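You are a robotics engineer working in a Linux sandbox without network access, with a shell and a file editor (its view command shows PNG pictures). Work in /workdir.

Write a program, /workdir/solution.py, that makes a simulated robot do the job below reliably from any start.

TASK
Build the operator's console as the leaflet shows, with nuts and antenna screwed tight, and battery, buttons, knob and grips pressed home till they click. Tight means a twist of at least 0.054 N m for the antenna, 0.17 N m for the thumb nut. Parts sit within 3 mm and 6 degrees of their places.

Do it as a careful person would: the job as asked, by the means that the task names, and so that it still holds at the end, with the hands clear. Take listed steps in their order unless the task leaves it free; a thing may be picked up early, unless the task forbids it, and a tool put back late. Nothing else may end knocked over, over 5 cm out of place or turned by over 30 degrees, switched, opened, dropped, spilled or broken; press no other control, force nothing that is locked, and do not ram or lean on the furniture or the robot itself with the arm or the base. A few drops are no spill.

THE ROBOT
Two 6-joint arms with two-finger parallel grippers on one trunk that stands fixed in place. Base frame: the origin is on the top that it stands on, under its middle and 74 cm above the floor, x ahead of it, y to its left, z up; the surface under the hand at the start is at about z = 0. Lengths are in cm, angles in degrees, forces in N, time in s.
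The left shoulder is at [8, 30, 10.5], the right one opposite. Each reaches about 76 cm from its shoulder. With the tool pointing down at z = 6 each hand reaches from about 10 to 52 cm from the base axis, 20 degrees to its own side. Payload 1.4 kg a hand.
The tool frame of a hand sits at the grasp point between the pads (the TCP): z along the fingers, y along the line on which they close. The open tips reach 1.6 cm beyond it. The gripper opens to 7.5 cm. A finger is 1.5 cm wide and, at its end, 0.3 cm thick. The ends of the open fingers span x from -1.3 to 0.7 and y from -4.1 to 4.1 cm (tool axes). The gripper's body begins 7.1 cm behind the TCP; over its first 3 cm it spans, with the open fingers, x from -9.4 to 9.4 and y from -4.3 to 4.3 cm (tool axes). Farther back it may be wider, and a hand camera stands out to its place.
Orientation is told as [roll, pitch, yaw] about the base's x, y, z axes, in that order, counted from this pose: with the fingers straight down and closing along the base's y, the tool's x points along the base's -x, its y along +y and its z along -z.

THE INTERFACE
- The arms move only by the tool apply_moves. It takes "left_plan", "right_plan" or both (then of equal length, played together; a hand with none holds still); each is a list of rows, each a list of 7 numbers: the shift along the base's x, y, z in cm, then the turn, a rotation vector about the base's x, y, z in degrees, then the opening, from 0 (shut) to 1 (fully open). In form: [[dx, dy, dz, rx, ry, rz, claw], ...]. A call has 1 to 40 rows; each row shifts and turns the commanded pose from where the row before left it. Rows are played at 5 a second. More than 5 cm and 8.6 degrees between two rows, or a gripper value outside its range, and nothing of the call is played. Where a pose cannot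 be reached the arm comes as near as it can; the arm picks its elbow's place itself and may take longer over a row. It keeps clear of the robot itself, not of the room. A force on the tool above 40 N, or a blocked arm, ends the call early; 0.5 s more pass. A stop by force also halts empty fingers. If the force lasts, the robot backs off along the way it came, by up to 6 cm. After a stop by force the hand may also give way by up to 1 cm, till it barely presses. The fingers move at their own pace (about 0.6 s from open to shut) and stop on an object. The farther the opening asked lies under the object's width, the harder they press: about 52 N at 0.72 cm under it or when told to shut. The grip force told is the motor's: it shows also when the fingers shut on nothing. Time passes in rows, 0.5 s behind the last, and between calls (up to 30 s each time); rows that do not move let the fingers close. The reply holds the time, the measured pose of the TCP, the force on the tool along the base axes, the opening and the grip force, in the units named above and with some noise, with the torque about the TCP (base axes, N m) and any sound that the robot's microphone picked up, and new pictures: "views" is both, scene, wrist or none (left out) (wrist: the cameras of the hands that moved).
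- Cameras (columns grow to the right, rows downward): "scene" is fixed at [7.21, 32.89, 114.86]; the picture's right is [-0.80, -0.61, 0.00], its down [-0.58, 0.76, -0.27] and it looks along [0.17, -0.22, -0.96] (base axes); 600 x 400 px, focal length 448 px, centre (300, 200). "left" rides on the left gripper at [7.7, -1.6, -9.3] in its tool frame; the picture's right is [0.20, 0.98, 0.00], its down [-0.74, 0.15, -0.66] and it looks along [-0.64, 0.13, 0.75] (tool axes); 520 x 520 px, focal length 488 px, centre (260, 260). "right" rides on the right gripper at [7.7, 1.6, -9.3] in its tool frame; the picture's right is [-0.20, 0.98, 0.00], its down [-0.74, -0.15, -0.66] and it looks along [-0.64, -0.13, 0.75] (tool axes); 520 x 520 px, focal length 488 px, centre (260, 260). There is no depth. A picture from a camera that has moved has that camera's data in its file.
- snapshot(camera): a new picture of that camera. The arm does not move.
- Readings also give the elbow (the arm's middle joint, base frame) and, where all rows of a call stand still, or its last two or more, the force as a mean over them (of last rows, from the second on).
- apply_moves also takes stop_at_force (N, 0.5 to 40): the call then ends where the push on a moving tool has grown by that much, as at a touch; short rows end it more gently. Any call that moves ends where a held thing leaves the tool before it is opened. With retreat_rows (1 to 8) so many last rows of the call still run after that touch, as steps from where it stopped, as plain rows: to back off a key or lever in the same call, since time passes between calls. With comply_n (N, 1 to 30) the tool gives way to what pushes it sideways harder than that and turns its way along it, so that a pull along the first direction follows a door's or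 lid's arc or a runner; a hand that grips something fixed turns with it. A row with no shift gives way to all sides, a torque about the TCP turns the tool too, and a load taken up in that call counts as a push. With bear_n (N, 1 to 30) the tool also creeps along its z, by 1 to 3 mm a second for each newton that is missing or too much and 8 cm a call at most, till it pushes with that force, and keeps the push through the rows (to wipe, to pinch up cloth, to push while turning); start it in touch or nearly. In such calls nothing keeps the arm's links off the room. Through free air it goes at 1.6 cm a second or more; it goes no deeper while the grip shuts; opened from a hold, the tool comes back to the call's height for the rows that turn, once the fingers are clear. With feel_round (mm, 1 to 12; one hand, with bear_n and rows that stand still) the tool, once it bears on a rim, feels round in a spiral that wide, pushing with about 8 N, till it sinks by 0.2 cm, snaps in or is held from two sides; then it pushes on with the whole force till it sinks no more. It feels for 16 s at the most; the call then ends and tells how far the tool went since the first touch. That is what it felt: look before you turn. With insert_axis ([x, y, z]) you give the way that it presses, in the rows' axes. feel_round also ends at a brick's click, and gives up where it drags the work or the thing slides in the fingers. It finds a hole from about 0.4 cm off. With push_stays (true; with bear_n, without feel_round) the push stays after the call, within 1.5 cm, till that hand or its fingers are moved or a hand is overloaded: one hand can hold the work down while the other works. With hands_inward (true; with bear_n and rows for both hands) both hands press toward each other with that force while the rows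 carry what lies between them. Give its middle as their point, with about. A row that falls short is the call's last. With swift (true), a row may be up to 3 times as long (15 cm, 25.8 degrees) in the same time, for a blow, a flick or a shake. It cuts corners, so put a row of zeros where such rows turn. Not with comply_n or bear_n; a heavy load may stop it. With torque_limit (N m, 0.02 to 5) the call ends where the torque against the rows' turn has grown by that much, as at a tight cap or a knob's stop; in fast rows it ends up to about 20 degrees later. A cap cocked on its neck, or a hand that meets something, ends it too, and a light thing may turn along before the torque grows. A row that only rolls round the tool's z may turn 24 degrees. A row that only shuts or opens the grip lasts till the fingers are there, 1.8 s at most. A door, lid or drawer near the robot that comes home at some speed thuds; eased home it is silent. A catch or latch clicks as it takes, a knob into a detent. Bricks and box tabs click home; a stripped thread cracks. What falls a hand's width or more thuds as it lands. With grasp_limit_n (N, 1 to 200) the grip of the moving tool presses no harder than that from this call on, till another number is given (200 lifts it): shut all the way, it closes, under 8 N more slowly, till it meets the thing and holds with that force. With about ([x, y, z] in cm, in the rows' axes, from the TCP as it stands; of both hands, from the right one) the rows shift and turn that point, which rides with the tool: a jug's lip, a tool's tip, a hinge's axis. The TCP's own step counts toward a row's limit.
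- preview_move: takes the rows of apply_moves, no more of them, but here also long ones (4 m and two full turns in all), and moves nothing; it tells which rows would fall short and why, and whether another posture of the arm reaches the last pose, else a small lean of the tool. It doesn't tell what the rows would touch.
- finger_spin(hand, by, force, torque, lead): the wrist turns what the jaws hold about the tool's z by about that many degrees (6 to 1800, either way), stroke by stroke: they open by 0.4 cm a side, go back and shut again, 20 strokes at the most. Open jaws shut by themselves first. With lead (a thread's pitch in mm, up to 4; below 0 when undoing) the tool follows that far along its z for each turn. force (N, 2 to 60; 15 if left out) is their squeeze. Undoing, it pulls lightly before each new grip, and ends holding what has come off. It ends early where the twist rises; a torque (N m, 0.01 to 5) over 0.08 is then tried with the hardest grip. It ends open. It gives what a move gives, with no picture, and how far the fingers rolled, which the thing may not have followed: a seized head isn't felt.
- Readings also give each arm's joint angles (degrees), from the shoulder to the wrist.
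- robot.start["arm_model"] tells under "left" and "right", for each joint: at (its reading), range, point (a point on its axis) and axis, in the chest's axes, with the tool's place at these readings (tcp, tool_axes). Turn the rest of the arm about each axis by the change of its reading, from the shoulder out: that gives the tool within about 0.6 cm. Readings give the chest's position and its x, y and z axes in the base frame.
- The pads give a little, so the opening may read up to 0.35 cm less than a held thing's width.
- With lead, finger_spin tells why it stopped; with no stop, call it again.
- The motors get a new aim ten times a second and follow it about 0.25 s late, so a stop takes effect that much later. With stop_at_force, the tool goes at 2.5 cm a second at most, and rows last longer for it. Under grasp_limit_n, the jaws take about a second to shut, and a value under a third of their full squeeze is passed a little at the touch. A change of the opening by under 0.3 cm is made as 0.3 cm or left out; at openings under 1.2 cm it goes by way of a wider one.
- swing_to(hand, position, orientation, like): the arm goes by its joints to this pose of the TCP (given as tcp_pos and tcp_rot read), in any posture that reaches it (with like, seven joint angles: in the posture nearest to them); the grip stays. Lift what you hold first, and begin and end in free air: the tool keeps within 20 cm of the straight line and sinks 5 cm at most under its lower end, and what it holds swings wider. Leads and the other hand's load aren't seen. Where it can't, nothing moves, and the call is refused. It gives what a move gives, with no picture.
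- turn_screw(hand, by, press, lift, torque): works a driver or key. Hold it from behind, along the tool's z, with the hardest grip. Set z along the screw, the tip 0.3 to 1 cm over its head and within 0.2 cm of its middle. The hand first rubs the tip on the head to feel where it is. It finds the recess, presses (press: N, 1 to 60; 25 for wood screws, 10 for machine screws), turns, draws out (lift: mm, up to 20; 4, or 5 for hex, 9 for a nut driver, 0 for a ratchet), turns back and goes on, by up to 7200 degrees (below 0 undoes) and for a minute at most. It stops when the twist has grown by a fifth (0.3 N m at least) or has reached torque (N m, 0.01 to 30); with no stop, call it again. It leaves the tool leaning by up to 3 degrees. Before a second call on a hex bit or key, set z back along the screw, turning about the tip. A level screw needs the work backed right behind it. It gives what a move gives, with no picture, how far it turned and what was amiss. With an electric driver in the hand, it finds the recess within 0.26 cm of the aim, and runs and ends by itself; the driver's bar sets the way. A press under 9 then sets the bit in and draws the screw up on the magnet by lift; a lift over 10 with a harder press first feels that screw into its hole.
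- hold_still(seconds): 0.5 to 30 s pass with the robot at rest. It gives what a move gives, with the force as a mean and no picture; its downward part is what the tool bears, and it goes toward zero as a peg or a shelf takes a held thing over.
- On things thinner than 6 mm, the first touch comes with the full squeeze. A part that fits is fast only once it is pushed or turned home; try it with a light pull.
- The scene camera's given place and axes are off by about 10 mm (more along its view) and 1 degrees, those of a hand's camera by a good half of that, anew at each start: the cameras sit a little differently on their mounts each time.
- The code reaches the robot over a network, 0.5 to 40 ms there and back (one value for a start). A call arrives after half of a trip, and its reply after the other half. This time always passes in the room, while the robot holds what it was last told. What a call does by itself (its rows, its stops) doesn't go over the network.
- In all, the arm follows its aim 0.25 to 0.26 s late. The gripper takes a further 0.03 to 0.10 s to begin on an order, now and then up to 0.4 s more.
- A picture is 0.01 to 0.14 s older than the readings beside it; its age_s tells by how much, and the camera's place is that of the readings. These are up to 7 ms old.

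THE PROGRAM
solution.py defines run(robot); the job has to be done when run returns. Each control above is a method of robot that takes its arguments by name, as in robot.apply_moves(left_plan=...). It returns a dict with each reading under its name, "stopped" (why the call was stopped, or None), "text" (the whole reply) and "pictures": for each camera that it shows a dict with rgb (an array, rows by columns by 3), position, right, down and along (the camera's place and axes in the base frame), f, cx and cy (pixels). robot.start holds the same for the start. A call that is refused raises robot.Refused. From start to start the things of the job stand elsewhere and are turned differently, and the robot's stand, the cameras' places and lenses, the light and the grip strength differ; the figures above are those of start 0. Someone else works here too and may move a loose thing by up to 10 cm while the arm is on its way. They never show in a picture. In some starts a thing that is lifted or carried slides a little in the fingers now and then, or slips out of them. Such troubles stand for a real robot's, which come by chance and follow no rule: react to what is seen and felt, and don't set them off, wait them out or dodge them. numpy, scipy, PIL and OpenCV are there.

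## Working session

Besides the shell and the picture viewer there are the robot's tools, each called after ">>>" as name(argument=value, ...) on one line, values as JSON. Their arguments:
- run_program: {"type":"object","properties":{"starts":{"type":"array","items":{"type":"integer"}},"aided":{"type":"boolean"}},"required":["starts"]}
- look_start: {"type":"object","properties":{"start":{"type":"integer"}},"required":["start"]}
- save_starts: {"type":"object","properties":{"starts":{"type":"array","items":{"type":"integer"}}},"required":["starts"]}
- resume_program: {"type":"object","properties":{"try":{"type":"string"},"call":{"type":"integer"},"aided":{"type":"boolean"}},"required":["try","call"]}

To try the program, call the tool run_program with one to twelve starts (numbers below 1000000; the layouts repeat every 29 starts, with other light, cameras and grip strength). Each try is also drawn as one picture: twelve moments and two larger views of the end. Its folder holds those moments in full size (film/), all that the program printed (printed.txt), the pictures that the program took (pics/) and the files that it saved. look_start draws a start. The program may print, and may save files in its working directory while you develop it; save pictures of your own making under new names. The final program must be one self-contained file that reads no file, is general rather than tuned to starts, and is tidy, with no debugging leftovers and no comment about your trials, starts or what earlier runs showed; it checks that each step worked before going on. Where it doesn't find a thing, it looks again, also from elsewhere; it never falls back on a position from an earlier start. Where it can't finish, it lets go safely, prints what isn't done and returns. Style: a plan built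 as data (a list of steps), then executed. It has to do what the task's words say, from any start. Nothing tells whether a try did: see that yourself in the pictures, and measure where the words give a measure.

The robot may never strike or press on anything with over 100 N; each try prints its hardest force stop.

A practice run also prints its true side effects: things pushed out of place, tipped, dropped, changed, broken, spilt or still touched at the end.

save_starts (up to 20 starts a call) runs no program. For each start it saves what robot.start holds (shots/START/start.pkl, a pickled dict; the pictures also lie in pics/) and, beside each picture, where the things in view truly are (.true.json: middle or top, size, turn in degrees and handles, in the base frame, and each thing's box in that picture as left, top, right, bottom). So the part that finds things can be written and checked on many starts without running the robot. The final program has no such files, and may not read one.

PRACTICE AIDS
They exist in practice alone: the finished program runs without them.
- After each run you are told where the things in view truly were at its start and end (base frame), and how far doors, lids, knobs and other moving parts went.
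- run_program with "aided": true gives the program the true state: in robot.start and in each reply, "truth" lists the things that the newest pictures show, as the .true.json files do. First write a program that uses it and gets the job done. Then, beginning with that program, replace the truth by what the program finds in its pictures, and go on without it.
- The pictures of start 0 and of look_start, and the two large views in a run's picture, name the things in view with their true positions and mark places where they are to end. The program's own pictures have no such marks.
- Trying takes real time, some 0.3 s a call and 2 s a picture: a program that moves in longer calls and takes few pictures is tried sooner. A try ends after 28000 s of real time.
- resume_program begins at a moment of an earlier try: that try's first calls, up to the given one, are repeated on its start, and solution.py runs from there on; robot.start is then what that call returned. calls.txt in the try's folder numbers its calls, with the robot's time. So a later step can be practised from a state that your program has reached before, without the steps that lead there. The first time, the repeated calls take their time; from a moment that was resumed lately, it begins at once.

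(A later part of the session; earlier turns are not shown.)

View /workdir/tmp/a.png

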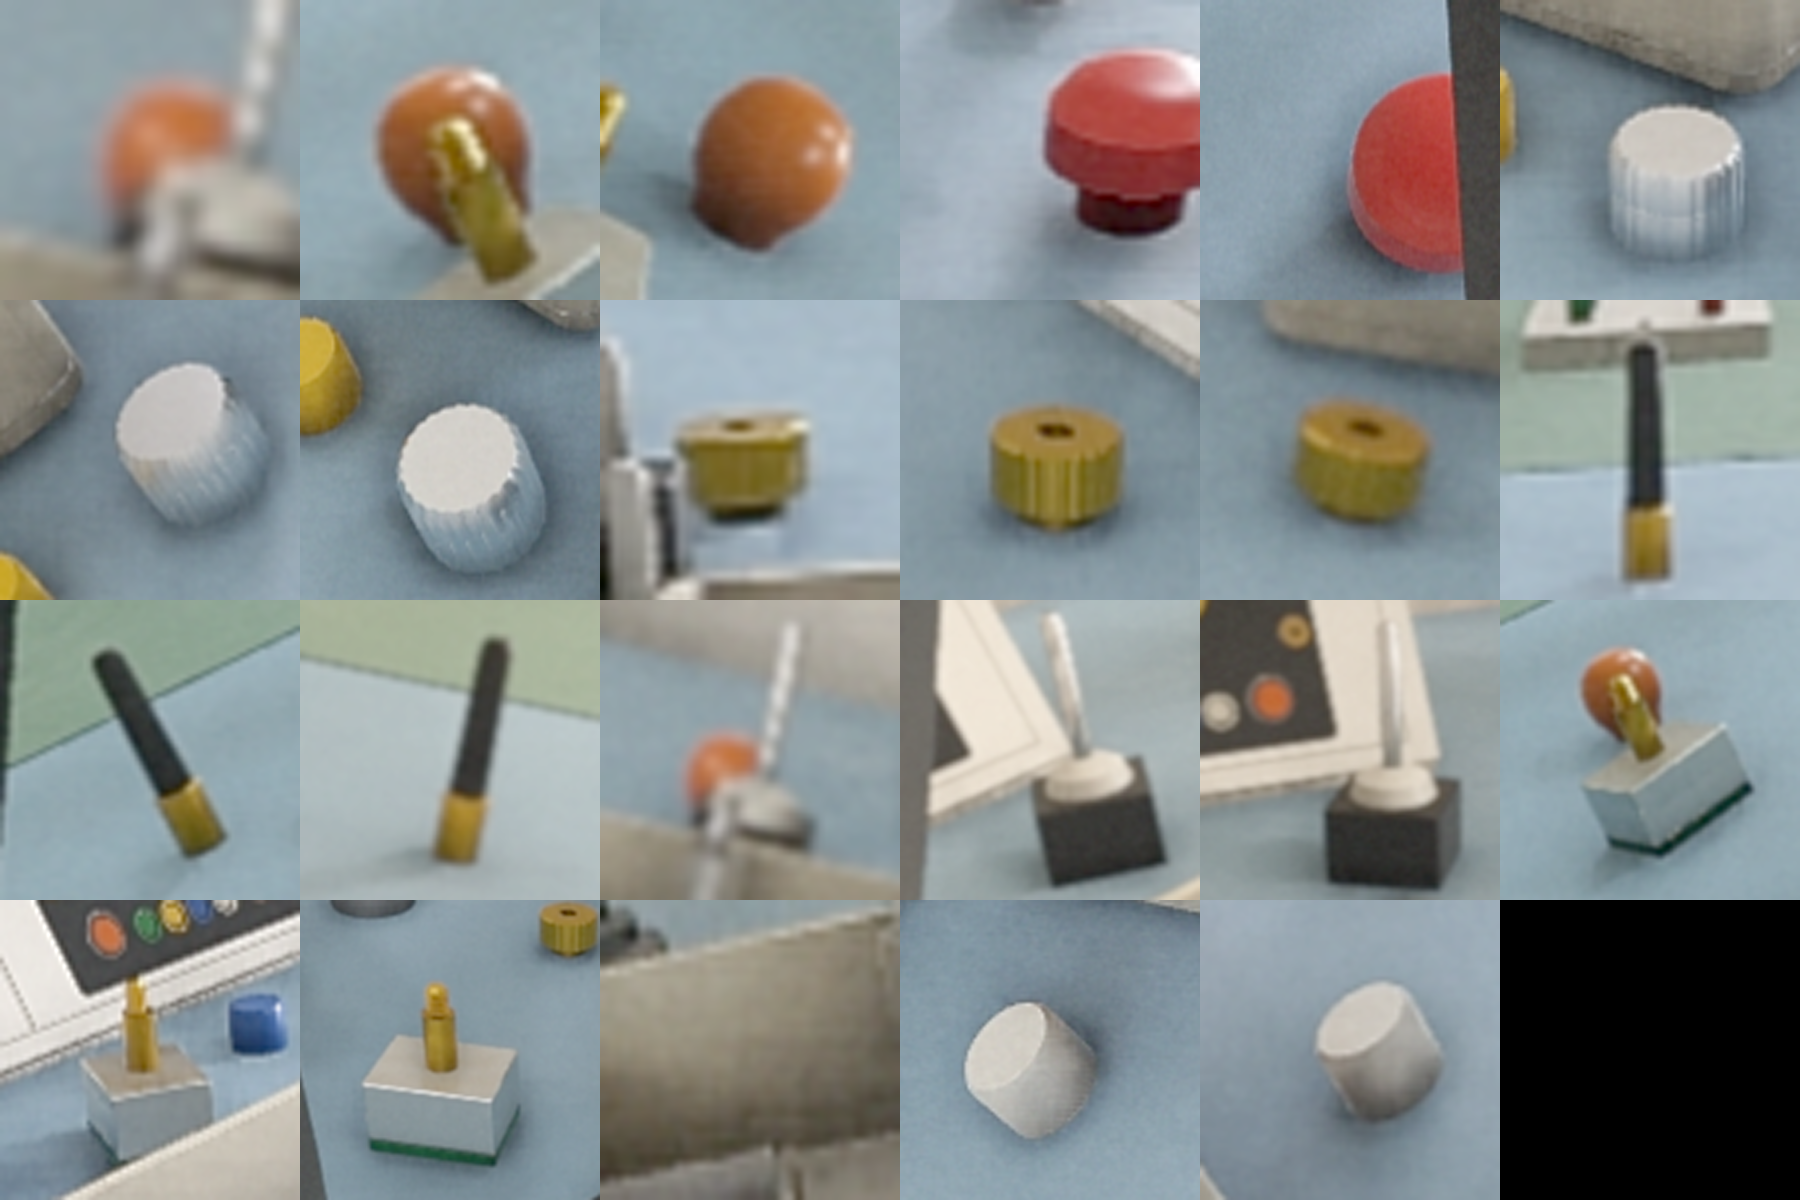

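```bash
cd /workdir && ls -la . src tmp runs && cat src/a_geom.py
```

```text
.:
total 100
drwxr-xr-x  9 agent agent 4096 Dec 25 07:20 .
drwxr-xr-x 22 root  root  4096 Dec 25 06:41 ..
drwxr-xr-x  2 agent agent 4096 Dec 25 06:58 __pycache__
-rw-r--r--  1 agent agent 2012 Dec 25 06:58 dev.py
-rw-r--r--  1 agent agent 1488 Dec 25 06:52 kin.py
-rw-r--r--  1 agent agent 1523 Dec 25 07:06 ld.py
-rw-r--r--  1 agent agent 7576 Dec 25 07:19 mdl.py
-rw-r--r--  1 agent agent  778 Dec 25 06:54 mont.py
drwxr-xr-x  2 agent agent 4096 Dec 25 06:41 pics
drwxr-xr-x 12 agent agent 4096 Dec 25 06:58 runs
drwxr-xr-x 31 agent agent 4096 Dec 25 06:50 shots
-rw-r--r--  1 agent agent 1923 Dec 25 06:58 solution.py
drwxr-xr-x  2 agent agent 4096 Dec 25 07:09 src
drwxr-xr-x  3 agent agent 4096 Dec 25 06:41 start0
-rw-r--r--  1 agent agent  680 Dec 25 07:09 t1.py
-rw-r--r--  1 agent agent 1370 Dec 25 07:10 t2.py
-rw-r--r--  1 agent agent 2356 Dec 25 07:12 t3.py
-rw-r--r--  1 agent agent 3453 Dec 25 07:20 t4.py
-rw-r--r--  1 agent agent  977 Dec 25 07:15 t5.py
-rw-r--r--  1 agent agent 1106 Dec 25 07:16 t6.py
-rw-r--r--  1 agent agent 1266 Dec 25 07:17 t7.py
-rw-r--r--  1 agent agent 2526 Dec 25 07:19 t8.py
-rw-r--r--  1 agent agent 2036 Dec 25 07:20 t9.py
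drwxr-xr-x  2 agent agent 4096 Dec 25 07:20 tmp

runs:
total 48
drwxr-xr-x 12 agent agent 4096 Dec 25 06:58 .
drwxr-xr-x  9 agent agent 4096 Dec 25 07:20 ..
drwxr-xr-x  3 agent agent 4096 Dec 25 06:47 002_start1
drwxr-xr-x  4 agent agent 4096 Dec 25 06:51 004_start1
drwxr-xr-x  4 agent agent 4096 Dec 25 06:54 005_start1
drwxr-xr-x  4 agent agent 4096 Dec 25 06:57 006_start1
drwxr-xr-x  4 agent agent 4096 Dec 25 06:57 006_start2
drwxr-xr-x  4 agent agent 4096 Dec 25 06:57 006_start3
drwxr-xr-x  4 agent agent 4096 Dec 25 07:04 007_start10
drwxr-xr-x  4 agent agent 4096 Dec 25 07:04 007_start14
drwxr-xr-x  4 agent agent 4096 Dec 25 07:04 007_start2
drwxr-xr-x  4 agent agent 4096 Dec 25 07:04 007_start7

src:
total 28
drwxr-xr-x 2 agent agent 4096 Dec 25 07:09 .
drwxr-xr-x 9 agent agent 4096 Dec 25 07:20 ..
-rw-r--r-- 1 agent agent 4588 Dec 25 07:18 a_geom.py
-rw-r--r-- 1 agent agent 9365 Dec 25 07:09 c_vision.py

tmp:
total 13900
drwxr-xr-x 2 agent agent    4096 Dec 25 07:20 .
drwxr-xr-x 9 agent agent    4096 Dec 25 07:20 ..
-rw-r--r-- 1 agent agent 1770679 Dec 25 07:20 a.png
-rw-r--r-- 1 agent agent 1384264 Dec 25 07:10 b.png
-rw-r--r-- 1 agent agent   88065 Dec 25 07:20 cams.pkl
-rw-r--r-- 1 agent agent   16649 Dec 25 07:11 case.pkl
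-rw-r--r-- 1 agent agent    1024 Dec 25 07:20 fing.pkl
-rw-r--r-- 1 agent agent 2269875 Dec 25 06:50 m0.png
-rw-r--r-- 1 agent agent 2192699 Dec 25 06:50 m1.png
-rw-r--r-- 1 agent agent 2334968 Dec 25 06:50 m2.png
-rw-r--r-- 1 agent agent 2172982 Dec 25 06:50 m3.png
-rw-r--r-- 1 agent agent 1891213 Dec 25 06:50 m4.png
-rw-r--r-- 1 agent agent   73196 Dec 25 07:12 obs.pkl
-rw-r--r-- 1 agent agent    1911 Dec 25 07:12 pars.pkl
import cv2
import numpy as np
from scipy.spatial import ConvexHull
from scipy.spatial.transform import Rotation

cv2.setNumThreads(1)


# ----------------------------------------------------------------------------------------------
# Poses: 4 x 4 matrices, lengths in cm, angles in degrees
# ----------------------------------------------------------------------------------------------

DOWN = np.diag([-1.0, 1.0, -1.0])
UP = np.array([0.0, 0.0, 1.0])


def turn(vector):
    return Rotation.from_rotvec(np.radians(vector)).as_matrix()


def turn_of(matrix):
    return np.degrees(Rotation.from_matrix(matrix[:3, :3]).as_rotvec())


def pose(place=(0, 0, 0), axes=None, yaw=0.0):
    result = np.eye(4)
    result[:3, :3] = turn([0, 0, yaw]) if axes is None else axes
    result[:3, 3] = place
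    return result


def nudge(step):
    """The pose that a small step (shift, then turn) stands for."""
    return pose(step[:3], turn(step[3:]))


def step_of(frame):
    return np.r_[frame[:3, 3], turn_of(frame)]


def inv(frame):
    return pose(-frame[:3, :3].T @ frame[:3, 3], frame[:3, :3].T)


def carry(frame, points):
    return np.asarray(points, float) @ frame[:3, :3].T + frame[:3, 3]


def yaw_of(frame):
    return np.degrees(np.arctan2(frame[1, 0] - frame[0, 1], frame[0, 0] + frame[1, 1]))


def tilt_of(frame):
    return np.degrees(np.arccos(np.clip(frame[2, 2], -1, 1)))


def wrap(angle, period=360.0):
    return (angle + period / 2) % period - period / 2


def norm(vector):
    return float(np.linalg.norm(vector))


def unit(vectors):
    return vectors / (np.linalg.norm(vectors, axis=-1, keepdims=True) + 1e-12)


# ----------------------------------------------------------------------------------------------
# Shapes: unions of convex solids, each a stack of rings with a colour
# ----------------------------------------------------------------------------------------------

def stack(colour, outlines, heights, at=(0, 0)):
    rings = [np.c_[np.add(outline, at), np.full(len(outline), z)] for outline, z in zip(outlines, heights)]
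    return np.array(rings), colour


def circle(radius, sides=24):
    angles = (np.arange(sides) + 0.5) * 2 * np.pi / sides
    return np.c_[np.cos(angles), np.sin(angles)] * radius * (1 + 3.29 / sides ** 2)


def oblong(length, width, corner=0.0):
    signs = np.array([[1, 1], [-1, 1], [-1, -1], [1, -1]])
    centres = signs * [length / 2 - corner, width / 2 - corner]
    if not corner:
        return centres
    angles = np.radians(90 * np.arange(4)[:, None] + np.linspace(0, 90, 6))
    return (centres[:, None] + corner * np.stack([np.cos(angles), np.sin(angles)], -1)).reshape(-1, 2)


def block(colour, length, width, z0, z1, at=(0, 0), corner=0.0):
    return stack(colour, [oblong(length, width, corner)] * 2, [z0, z1], at)


def lathe(colour, *profile, at=(0, 0)):
    """A turned solid from (radius, height) pairs."""
    return stack(colour, [circle(radius) for radius, _ in profile], [z for _, z in profile], at)


def rod(colour, radius, z0, z1, at=(0, 0)):
    return lathe(colour, (radius, z0), (radius, z1), at=at)


class Shape:
    """The corners, faces and edges of a list of solids."""

    def __init__(self, solids):
        self.solids = solids
        corners, planes, edges, self.spans = [], [], [], []
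        for rings, _ in solids:
            points = rings.reshape(-1, 3)
            first, face = sum(map(len, corners)), sum(map(len, planes))
            hull = ConvexHull(points)
            faces, number = np.unique(hull.equations.round(5) + 0.0, axis=0, return_inverse=True)
            number = number.ravel()
            found = np.vstack([np.c_[np.delete(hull.simplices, k, 1), number, number[hull.neighbors[:, k]]]
                               for k in range(3)])
            found = found[found[:, 2] < found[:, 3]]
            if norm(rings[-1].mean(0) - rings[0].mean(0)) < 0.03:
                found = found[found[:, :2].min(1) >= rings.shape[1]]
            edges.append(found + [first, first, face, face])
            corners.append(points)
            planes.append(faces)
            self.spans.append((first, face, face + len(faces)))
        self.corners, self.edges, planes = np.vstack(corners), np.vstack(edges), np.vstack(planes)
        self.normals, self.offsets = planes[:, :3], -planes[:, 3]
        self.sharp = (self.normals[self.edges[:, 2]] * self.normals[self.edges[:, 3]]).sum(1) < 0.8
        self.colours = np.array([colour for _, colour in solids], float)


def moved(solids, frame):
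    return [(carry(frame, rings), colour) for rings, colour in solids]
```

```bash
cd /workdir && cat src/c_vision.py && cat kin.py dev.py ld.py
```

```text
# ----------------------------------------------------------------------------------------------
# Vision: the edges that a shape should show are matched to those of a picture
# ----------------------------------------------------------------------------------------------

class Picture:
    def __init__(self, data):
        self.rgb = np.asarray(data["rgb"], np.uint8)
        self.smooth = cv2.GaussianBlur(self.rgb.astype(np.float32), (0, 0), 0.7)
        self.focal = float(data["f"])
        self.centre = np.array([data["cx"], data["cy"]], float) - 0.5
        self.size = np.array(self.rgb.shape[1::-1])
        self.up = -UP
        self.hand = []

    def project(self, points):
        return self.centre + self.focal * points[..., :2] / np.maximum(points[..., 2:], 0.5)

    def rays(self, pixels):
        pixels = np.asarray(pixels, float)
        return np.concatenate([(pixels - self.centre) / self.focal, np.ones(pixels.shape[:-1] + (1,))], -1)

    def inside(self, pixels, border=4):
        return ((pixels > border) & (pixels < self.size - 1 - border)).all(-1)

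    def sample(self, pixels):
        grid = np.ascontiguousarray(pixels, np.float32)
        return cv2.remap(self.smooth, grid, None, cv2.INTER_LINEAR, borderMode=cv2.BORDER_REPLICATE)

    def cast(self, bodies, pixels):
        """Depth, shaded colour and body number of what (shape, pose) pairs would show at the pixels."""
        depth, owner = np.full(len(pixels), np.inf), np.full(len(pixels), -1)
        colour = np.tile(np.array(TABLE, float), (len(pixels), 1))
        rays = self.rays(pixels)
        for number, (shape, frame) in enumerate(bodies):
            flat = self.project(carry(frame, shape.corners))
            starts = [span[0] for span in shape.spans]
            low, high = np.minimum.reduceat(flat, starts), np.maximum.reduceat(flat, starts)
            near = ((pixels[:, 0] >= low[:, :1]) & (pixels[:, 0] <= high[:, :1])
                    & (pixels[:, 1] >= low[:, 1:]) & (pixels[:, 1] <= high[:, 1:]))
            normals = shape.normals @ frame[:3, :3].T
            offsets = shape.offsets + normals @ frame[:3, 3]
            light = 0.72 + 0.28 * normals @ self.up
            for solid in np.flatnonzero(near.any(1)):
                _, first, last = shape.spans[solid]
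                chosen = np.flatnonzero(near[solid])
                slope = rays[chosen] @ normals[first:last].T
                reach = offsets[first:last] / np.where(slope == 0, 1e-12, slope)
                entries = np.where(slope < 0, reach, 0.0)
                face, entry = entries.argmax(1), entries.max(1)
                hit = (entry < np.where(slope >= 0, reach, np.inf).min(1)) & (entry < depth[chosen]) & (entry > 0)
                chosen = chosen[hit]
                depth[chosen], owner[chosen] = entry[hit], number
                colour[chosen] = shape.colours[solid] * light[first + face[hit], None]
        return depth, colour, owner


class Edges:
    """Points on the visible edges of a shape, each with the change of colour to expect across it."""

    def __init__(self, picture, shape, frame, others=(), most=700):
        facing = shape.normals @ inv(frame)[:3, 3] > shape.offsets
        one, two = facing[shape.edges[:, 2]], facing[shape.edges[:, 3]]
        ends = shape.edges[(one ^ two) | (shape.sharp & one), :2]
        corners = carry(frame, shape.corners)
        ends = ends[(corners[ends, 2] > 2).all(1)]
        flat = picture.project(corners)
        along = flat[ends[:, 1]] - flat[ends[:, 0]]
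        lengths = np.linalg.norm(along, axis=1)
        total = np.r_[0, np.cumsum(lengths)]
        marks = np.arange(1.0, total[-1], np.clip(total[-1] / (3 * most), 2.0, 8.0))
        which = np.searchsorted(total, marks) - 1
        share = ((marks - total[which]) / lengths[which])[:, None]
        ends, across = ends[which], unit(along[which]) @ [[0, 1], [-1, 0]]
        points = corners[ends[:, 0]] * (1 - share) + corners[ends[:, 1]] * share
        pixels = picture.project(points)
        keep = np.flatnonzero(picture.inside(pixels))
        probes = pixels[keep] + across[keep] * np.array([0, 0.8, -0.8])[:, None, None]
        depth, colour, _ = picture.cast([(shape, frame), *others, *picture.hand], probes.reshape(-1, 2))
        depth, colour = depth.reshape(3, -1), colour.reshape(3, -1, 3)
        contrast = colour[1] - colour[2]
        strength = np.linalg.norm(contrast, axis=1)
        good = np.flatnonzero((depth[0] > points[keep, 2] - 0.08) & (strength > 14)
                              & (depth[1:].min(0) > points[keep, 2] - 0.6))
        good = good[::len(good) // most + 1]
        keep = keep[good]
        self.picture, self.ends, self.share, self.across = picture, ends[keep], share[keep], across[keep]
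        self.local, self.pixels = carry(inv(frame), points[keep]), pixels[keep]
        self.contrast, self.strength = unit(contrast[good]), strength[good]

    def __len__(self):
        return len(self.pixels)

    def scan(self, reach):
        """Finds the picture's edges of the expected colour change within reach pixels of each point."""
        steps = np.arange(-reach - 1.5, reach + 1.6, 0.5)
        line = self.pixels[:, None] + steps[:, None] * self.across[:, None]
        side = (self.across @ [[0, 1], [-1, 0]])[:, None]
        profile = (self.picture.sample(line + side) + self.picture.sample(line - side)) / 2
        slope = profile[:, 2:] - profile[:, :-2]
        response = (slope * self.contrast[:, None]).sum(-1)
        response = response * np.abs(response) / (np.linalg.norm(slope, axis=-1) + 1e-6)
        left, middle, right = response[:, :-2], response[:, 1:-1], response[:, 2:]
        peak = (middle > left) & (middle >= right) & (middle > 1.5)
        self.offsets = steps[2:-2] + np.where(peak, (left - right) / (4 * (left + right - 2 * middle) - 1e-9), 0)
        self.merit = peak * middle ** 2 / (middle ** 2 + (2.5 + 0.04 * self.strength[:, None]) ** 2)

    def shift(self, frame):
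        """How far each point lies across its edge at this pose, and how that changes with a small step."""
        points = carry(frame, self.local)
        moved_by = ((self.picture.project(points) - self.pixels) * self.across).sum(1)
        pull = np.c_[self.across, -(self.across * points[:, :2]).sum(1) / points[:, 2]]
        pull = (pull * self.picture.focal / points[:, 2:]) @ frame[:3, :3]
        return moved_by, np.c_[pull, np.radians(np.cross(self.local, pull))]

    def match(self, moved_by, spread):
        """The likeliest distance from each point to its edge, and the weight that it deserves."""
        gaps = self.offsets - moved_by[:, None]
        odds = self.merit * np.exp(-0.5 * np.minimum((gaps / spread) ** 2, 60))
        total = odds.sum(1)
        return (odds * gaps).sum(1) / (total + 1e-9), total / (total + 0.3)


def fit(picture, shape, frame, doubt, others=(), reach=8):
    """Refines a pose in the camera's frame. doubt is its spread per component, in the shape's axes.

    Returns the pose, the share of the expected edges that were found, and the information gained.
    """
    guess, prior = frame, np.diag(np.asarray(doubt, float) ** -2)
    score, gained = 0.0, np.zeros((6, 6))
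    for spreads in (np.geomspace(reach / 1.8, 1.2, 10), [1.3, 1.0, 0.8, 0.8, 0.7, 0.7]):
        edges = Edges(picture, shape, frame, others)
        if len(edges) < 12:
            return frame, 0.0, np.zeros((6, 6))
        edges.scan(np.ceil(2 * spreads[0]))
        for spread in spreads:
            moved_by, slopes = edges.shift(frame)
            gaps, weights = edges.match(moved_by, spread)
            weighted = slopes.T * weights / (spread ** 2 * (1.5 + len(edges) / 100))
            gained = weighted @ slopes
            step = np.linalg.solve(gained + prior, weighted @ gaps - prior @ step_of(inv(guess) @ frame))
            frame = frame @ nudge(step)
        score = float(np.average(weights, weights=np.minimum(edges.strength, 80))) * 1.3
    return frame, score, gained


def slide(picture, shape, frame, reach, others=()):
    """Shifts a pose across the line of sight, by up to reach pixels, to where its edges match best."""
    edges = Edges(picture, shape, frame, others, most=160)
    if len(edges) < 12:
        return frame, 0.0
    if not hasattr(picture, "slopes"):
        half = cv2.pyrDown(picture.smooth)
        both = np.dstack([cv2.Sobel(half, cv2.CV_32F, *order, scale=1 / 8) for order in ((1, 0), (0, 1))])
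        both /= np.linalg.norm(both, axis=2, keepdims=True) + 4
        picture.slopes = np.pad(both, ((64, 64), (64, 64), (0, 0)))
    span = int(min(reach / 2 + 1, 63))
    wanted = (edges.across[:, :, None] * edges.contrast[:, None]).reshape(-1, 6).astype(np.float32)
    votes = np.zeros((2 * span + 1, 2 * span + 1), np.float32)
    for (column, row), change in zip(np.round(edges.pixels / 2).astype(int) + 64, wanted):
        votes += np.maximum(picture.slopes[row - span:row + span + 1, column - span:column + span + 1] @ change, 0) ** 2
    row, column = np.unravel_index(votes.argmax(), votes.shape)
    middle = carry(frame, edges.local.mean(0))
    target = picture.rays(picture.project(middle) + 2.0 * np.array([column - span, row - span]))
    swing = np.degrees(np.cross(unit(middle), unit(target)))
    return pose(axes=turn(swing)) @ frame, float(votes.max()) / (len(edges) + 10)
import numpy as np, pickle
from scipy.spatial.transform import Rotation as Rot
R0=np.diag([-1.,1,-1])
def rmat(rpy): return Rot.from_euler('xyz',rpy,degrees=True).as_matrix()@R0
def rpy(R): return Rot.from_matrix(R@R0).as_euler('xyz',degrees=True)
def rv(v): return Rot.from_rotvec(v,degrees=True).as_matrix()
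class Arm:
    def __init__(s,m,chest):
        k=[0,1,3,4,5,6]
        s.at=np.array(m['at'])[k]; s.rng=np.array(m['range'])[k]
        s.pt=np.array(m['point'])[k]+chest; s.ax=np.array(m['axis'])[k]
        s.ax/=np.linalg.norm(s.ax,axis=1)[:,None]
        s.tcp=np.array(m['tcp'])+chest; s.R=np.array(m['tool_axes']).T
    def fk(s,q,full=False):
        R=np.eye(3);t=np.zeros(3);P=[];A=[]
        for i in range(6):
            P.append(R@s.pt[i]+t);A.append(R@s.ax[i])
            r=rv(s.ax[i]*(q[i]-s.at[i]))
            t=R@(s.pt[i]-r@s.pt[i])+t;R=R@r
        if full: return R@s.tcp+t,R@s.R,np.array(P),np.array(A)
        return R@s.tcp+t,R@s.R
    def ik(s,p,R,q=None):
        q=s.at.copy() if q is None else np.array(q,float)
        for it in range(60):
            p0,Rc,P,A=s.fk(q,True)
            e=np.r_[p-p0,20*Rot.from_matrix(R@Rc.T).as_rotvec()]
            if np.abs(e).max()<1e-3: break
            J=np.vstack([np.cross(A,p0-P).T,20*A.T])
            d=np.degrees(np.linalg.solve(J.T@J+0.5*np.eye(6),J.T@e))
            q+=d*min(1,20/np.abs(d).max())
        return q,np.abs(e).max()
    def margin(s,q): return np.min(np.r_[q-s.rng[:,0],s.rng[:,1]-q])
import numpy as np, pickle, cv2
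from kin import *
class Rig:
    def __init__(s,robot):
        s.r=robot; s.st=robot.start; s.log=[]
        ch=np.array(s.st['chest position'])
        s.arm={h:Arm(s.st['arm_model'][h],ch) for h in('left','right')}
        s.cmd={h:(np.array(s.st[h+'_tcp_pos']),rmat(s.st[h+'_tcp_rot'])) for h in s.arm}
        s.claw={h:1. for h in s.arm}
        s.rec('start',s.st)
    def rec(s,tag,st,**k):
        d={k_:v for k_,v in st.items() if k_!='pictures'}
        d['pictures']={c:{**{a:b for a,b in p.items() if a!='rgb'},'png':cv2.imencode('.png',p['rgb'][:,:,::-1])[1]} for c,p in st.get('pictures',{}).items()}
        d['tag']=tag; d['cmd']=dict(s.cmd); d.update(k); s.log.append(d)
    def save(s): pickle.dump(s.log,open('log.pkl','wb'))
    def q(s,h): return np.array(s.st[h+'_joint angles'])[[0,1,3,4,5,6]]
    def rows(s,h,poses,claw=None):
        out=[]
        if claw is not None: s.claw[h]=claw
        for p,R in poses:
            p0,R0_=s.cmd[h]
            out.append([*(p-p0),*Rot.from_matrix(R@R0_.T).as_rotvec(degrees=True),s.claw[h]])
            s.cmd[h]=(p,R)
        return [[float(x) for x in r] for r in out]
    def play(s,h,poses,tag='',claw=None,**k):
        for i in range(0,len(poses),40):
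            last=i+40>=len(poses)
            kk=dict(k)
            if not last: kk.pop('views',None)
            s.st=s.r.apply_moves(**{h+'_plan':s.rows(h,poses[i:i+40],claw)},**kk)
            s.rec(tag,s.st,hand=h,claw=s.claw[h])
        return s.st
    def goq(s,h,q,tag='',hold=1,claw=None,**k):
        a=s.arm[h]; q0,_=a.ik(*s.cmd[h],s.q(h))
        for n in range(1,200):
            ps=[a.fk(q0+(q-q0)*i/n) for i in range(n+1)]
            if all(np.linalg.norm(b[0]-c[0])<4 and Rot.from_matrix(b[1]@c[1].T).magnitude()<np.radians(8) for b,c in zip(ps,ps[1:])): break
        return s.play(h,ps[1:]+[ps[-1]]*hold,tag,claw,**k)
    def low(s,h,q):
        a=s.arm[h]; q0=s.q(h)
        return min(a.fk(q0+(q-q0)*i/10)[0][2] for i in range(11))
import pickle,cv2,numpy as np
def load(run):
    L=pickle.load(open(f'/workdir/runs/{run}/log.pkl','rb'))
    return L
def img(p): return cv2.imdecode(p['png'],1)
def sheet(ims,out,cols=4,scale=1,labels=None):
    o=[]
    for i,im in enumerate(ims):
        if scale!=1: im=cv2.resize(im,None,fx=scale,fy=scale,interpolation=cv2.INTER_CUBIC if scale>1 else cv2.INTER_AREA)
        im=im.copy()
        if labels: cv2.putText(im,str(labels[i]),(3,14),0,0.5,(0,255,255),1)
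        o.append(im)
    H=max(i.shape[0] for i in o);W=max(i.shape[1] for i in o)
    o=[np.pad(i,((0,H-i.shape[0]),(0,W-i.shape[1]),(0,0))) for i in o]
    while len(o)%cols: o.append(o[0]*0)
    cv2.imwrite(out,np.vstack([np.hstack(o[i:i+cols]) for i in range(0,len(o),cols)]))
def gam(im,g=0.6): return (255*(im/255.)**g).astype(np.uint8)
def cam(p): return np.array(p['position'],float),np.array([p['right'],p['down'],p['along']],float).T
def rectify(im,C,Rc,f,org,yaw,z,W,H,s,c=260):
    X,Y=np.meshgrid((np.arange(int(W*s))+.5)/s-W/2,H/2-(np.arange(int(H*s))+.5)/s)
    a=np.radians(yaw); P=np.stack([org[0]+X*np.cos(a)-Y*np.sin(a),org[1]+X*np.sin(a)+Y*np.cos(a),X*0+z],-1)
    Q=(P-C)@Rc
    o=cv2.remap(im,(c-.5+f*Q[...,0]/Q[...,2]).astype('f4'),(c-.5+f*Q[...,1]/Q[...,2]).astype('f4'),cv2.INTER_CUBIC)
    for x in range(-int(W/2),int(W/2)+1):
        for y in range(-int(H/2),int(H/2)+1):
            cv2.circle(o,(int((x+W/2)*s),int((H/2-y)*s)),2 if x%5==0 and y%5==0 else 1,(0,0,255) if x%5==0 or y%5==0 else (255,0,255),-1)
    return o
```

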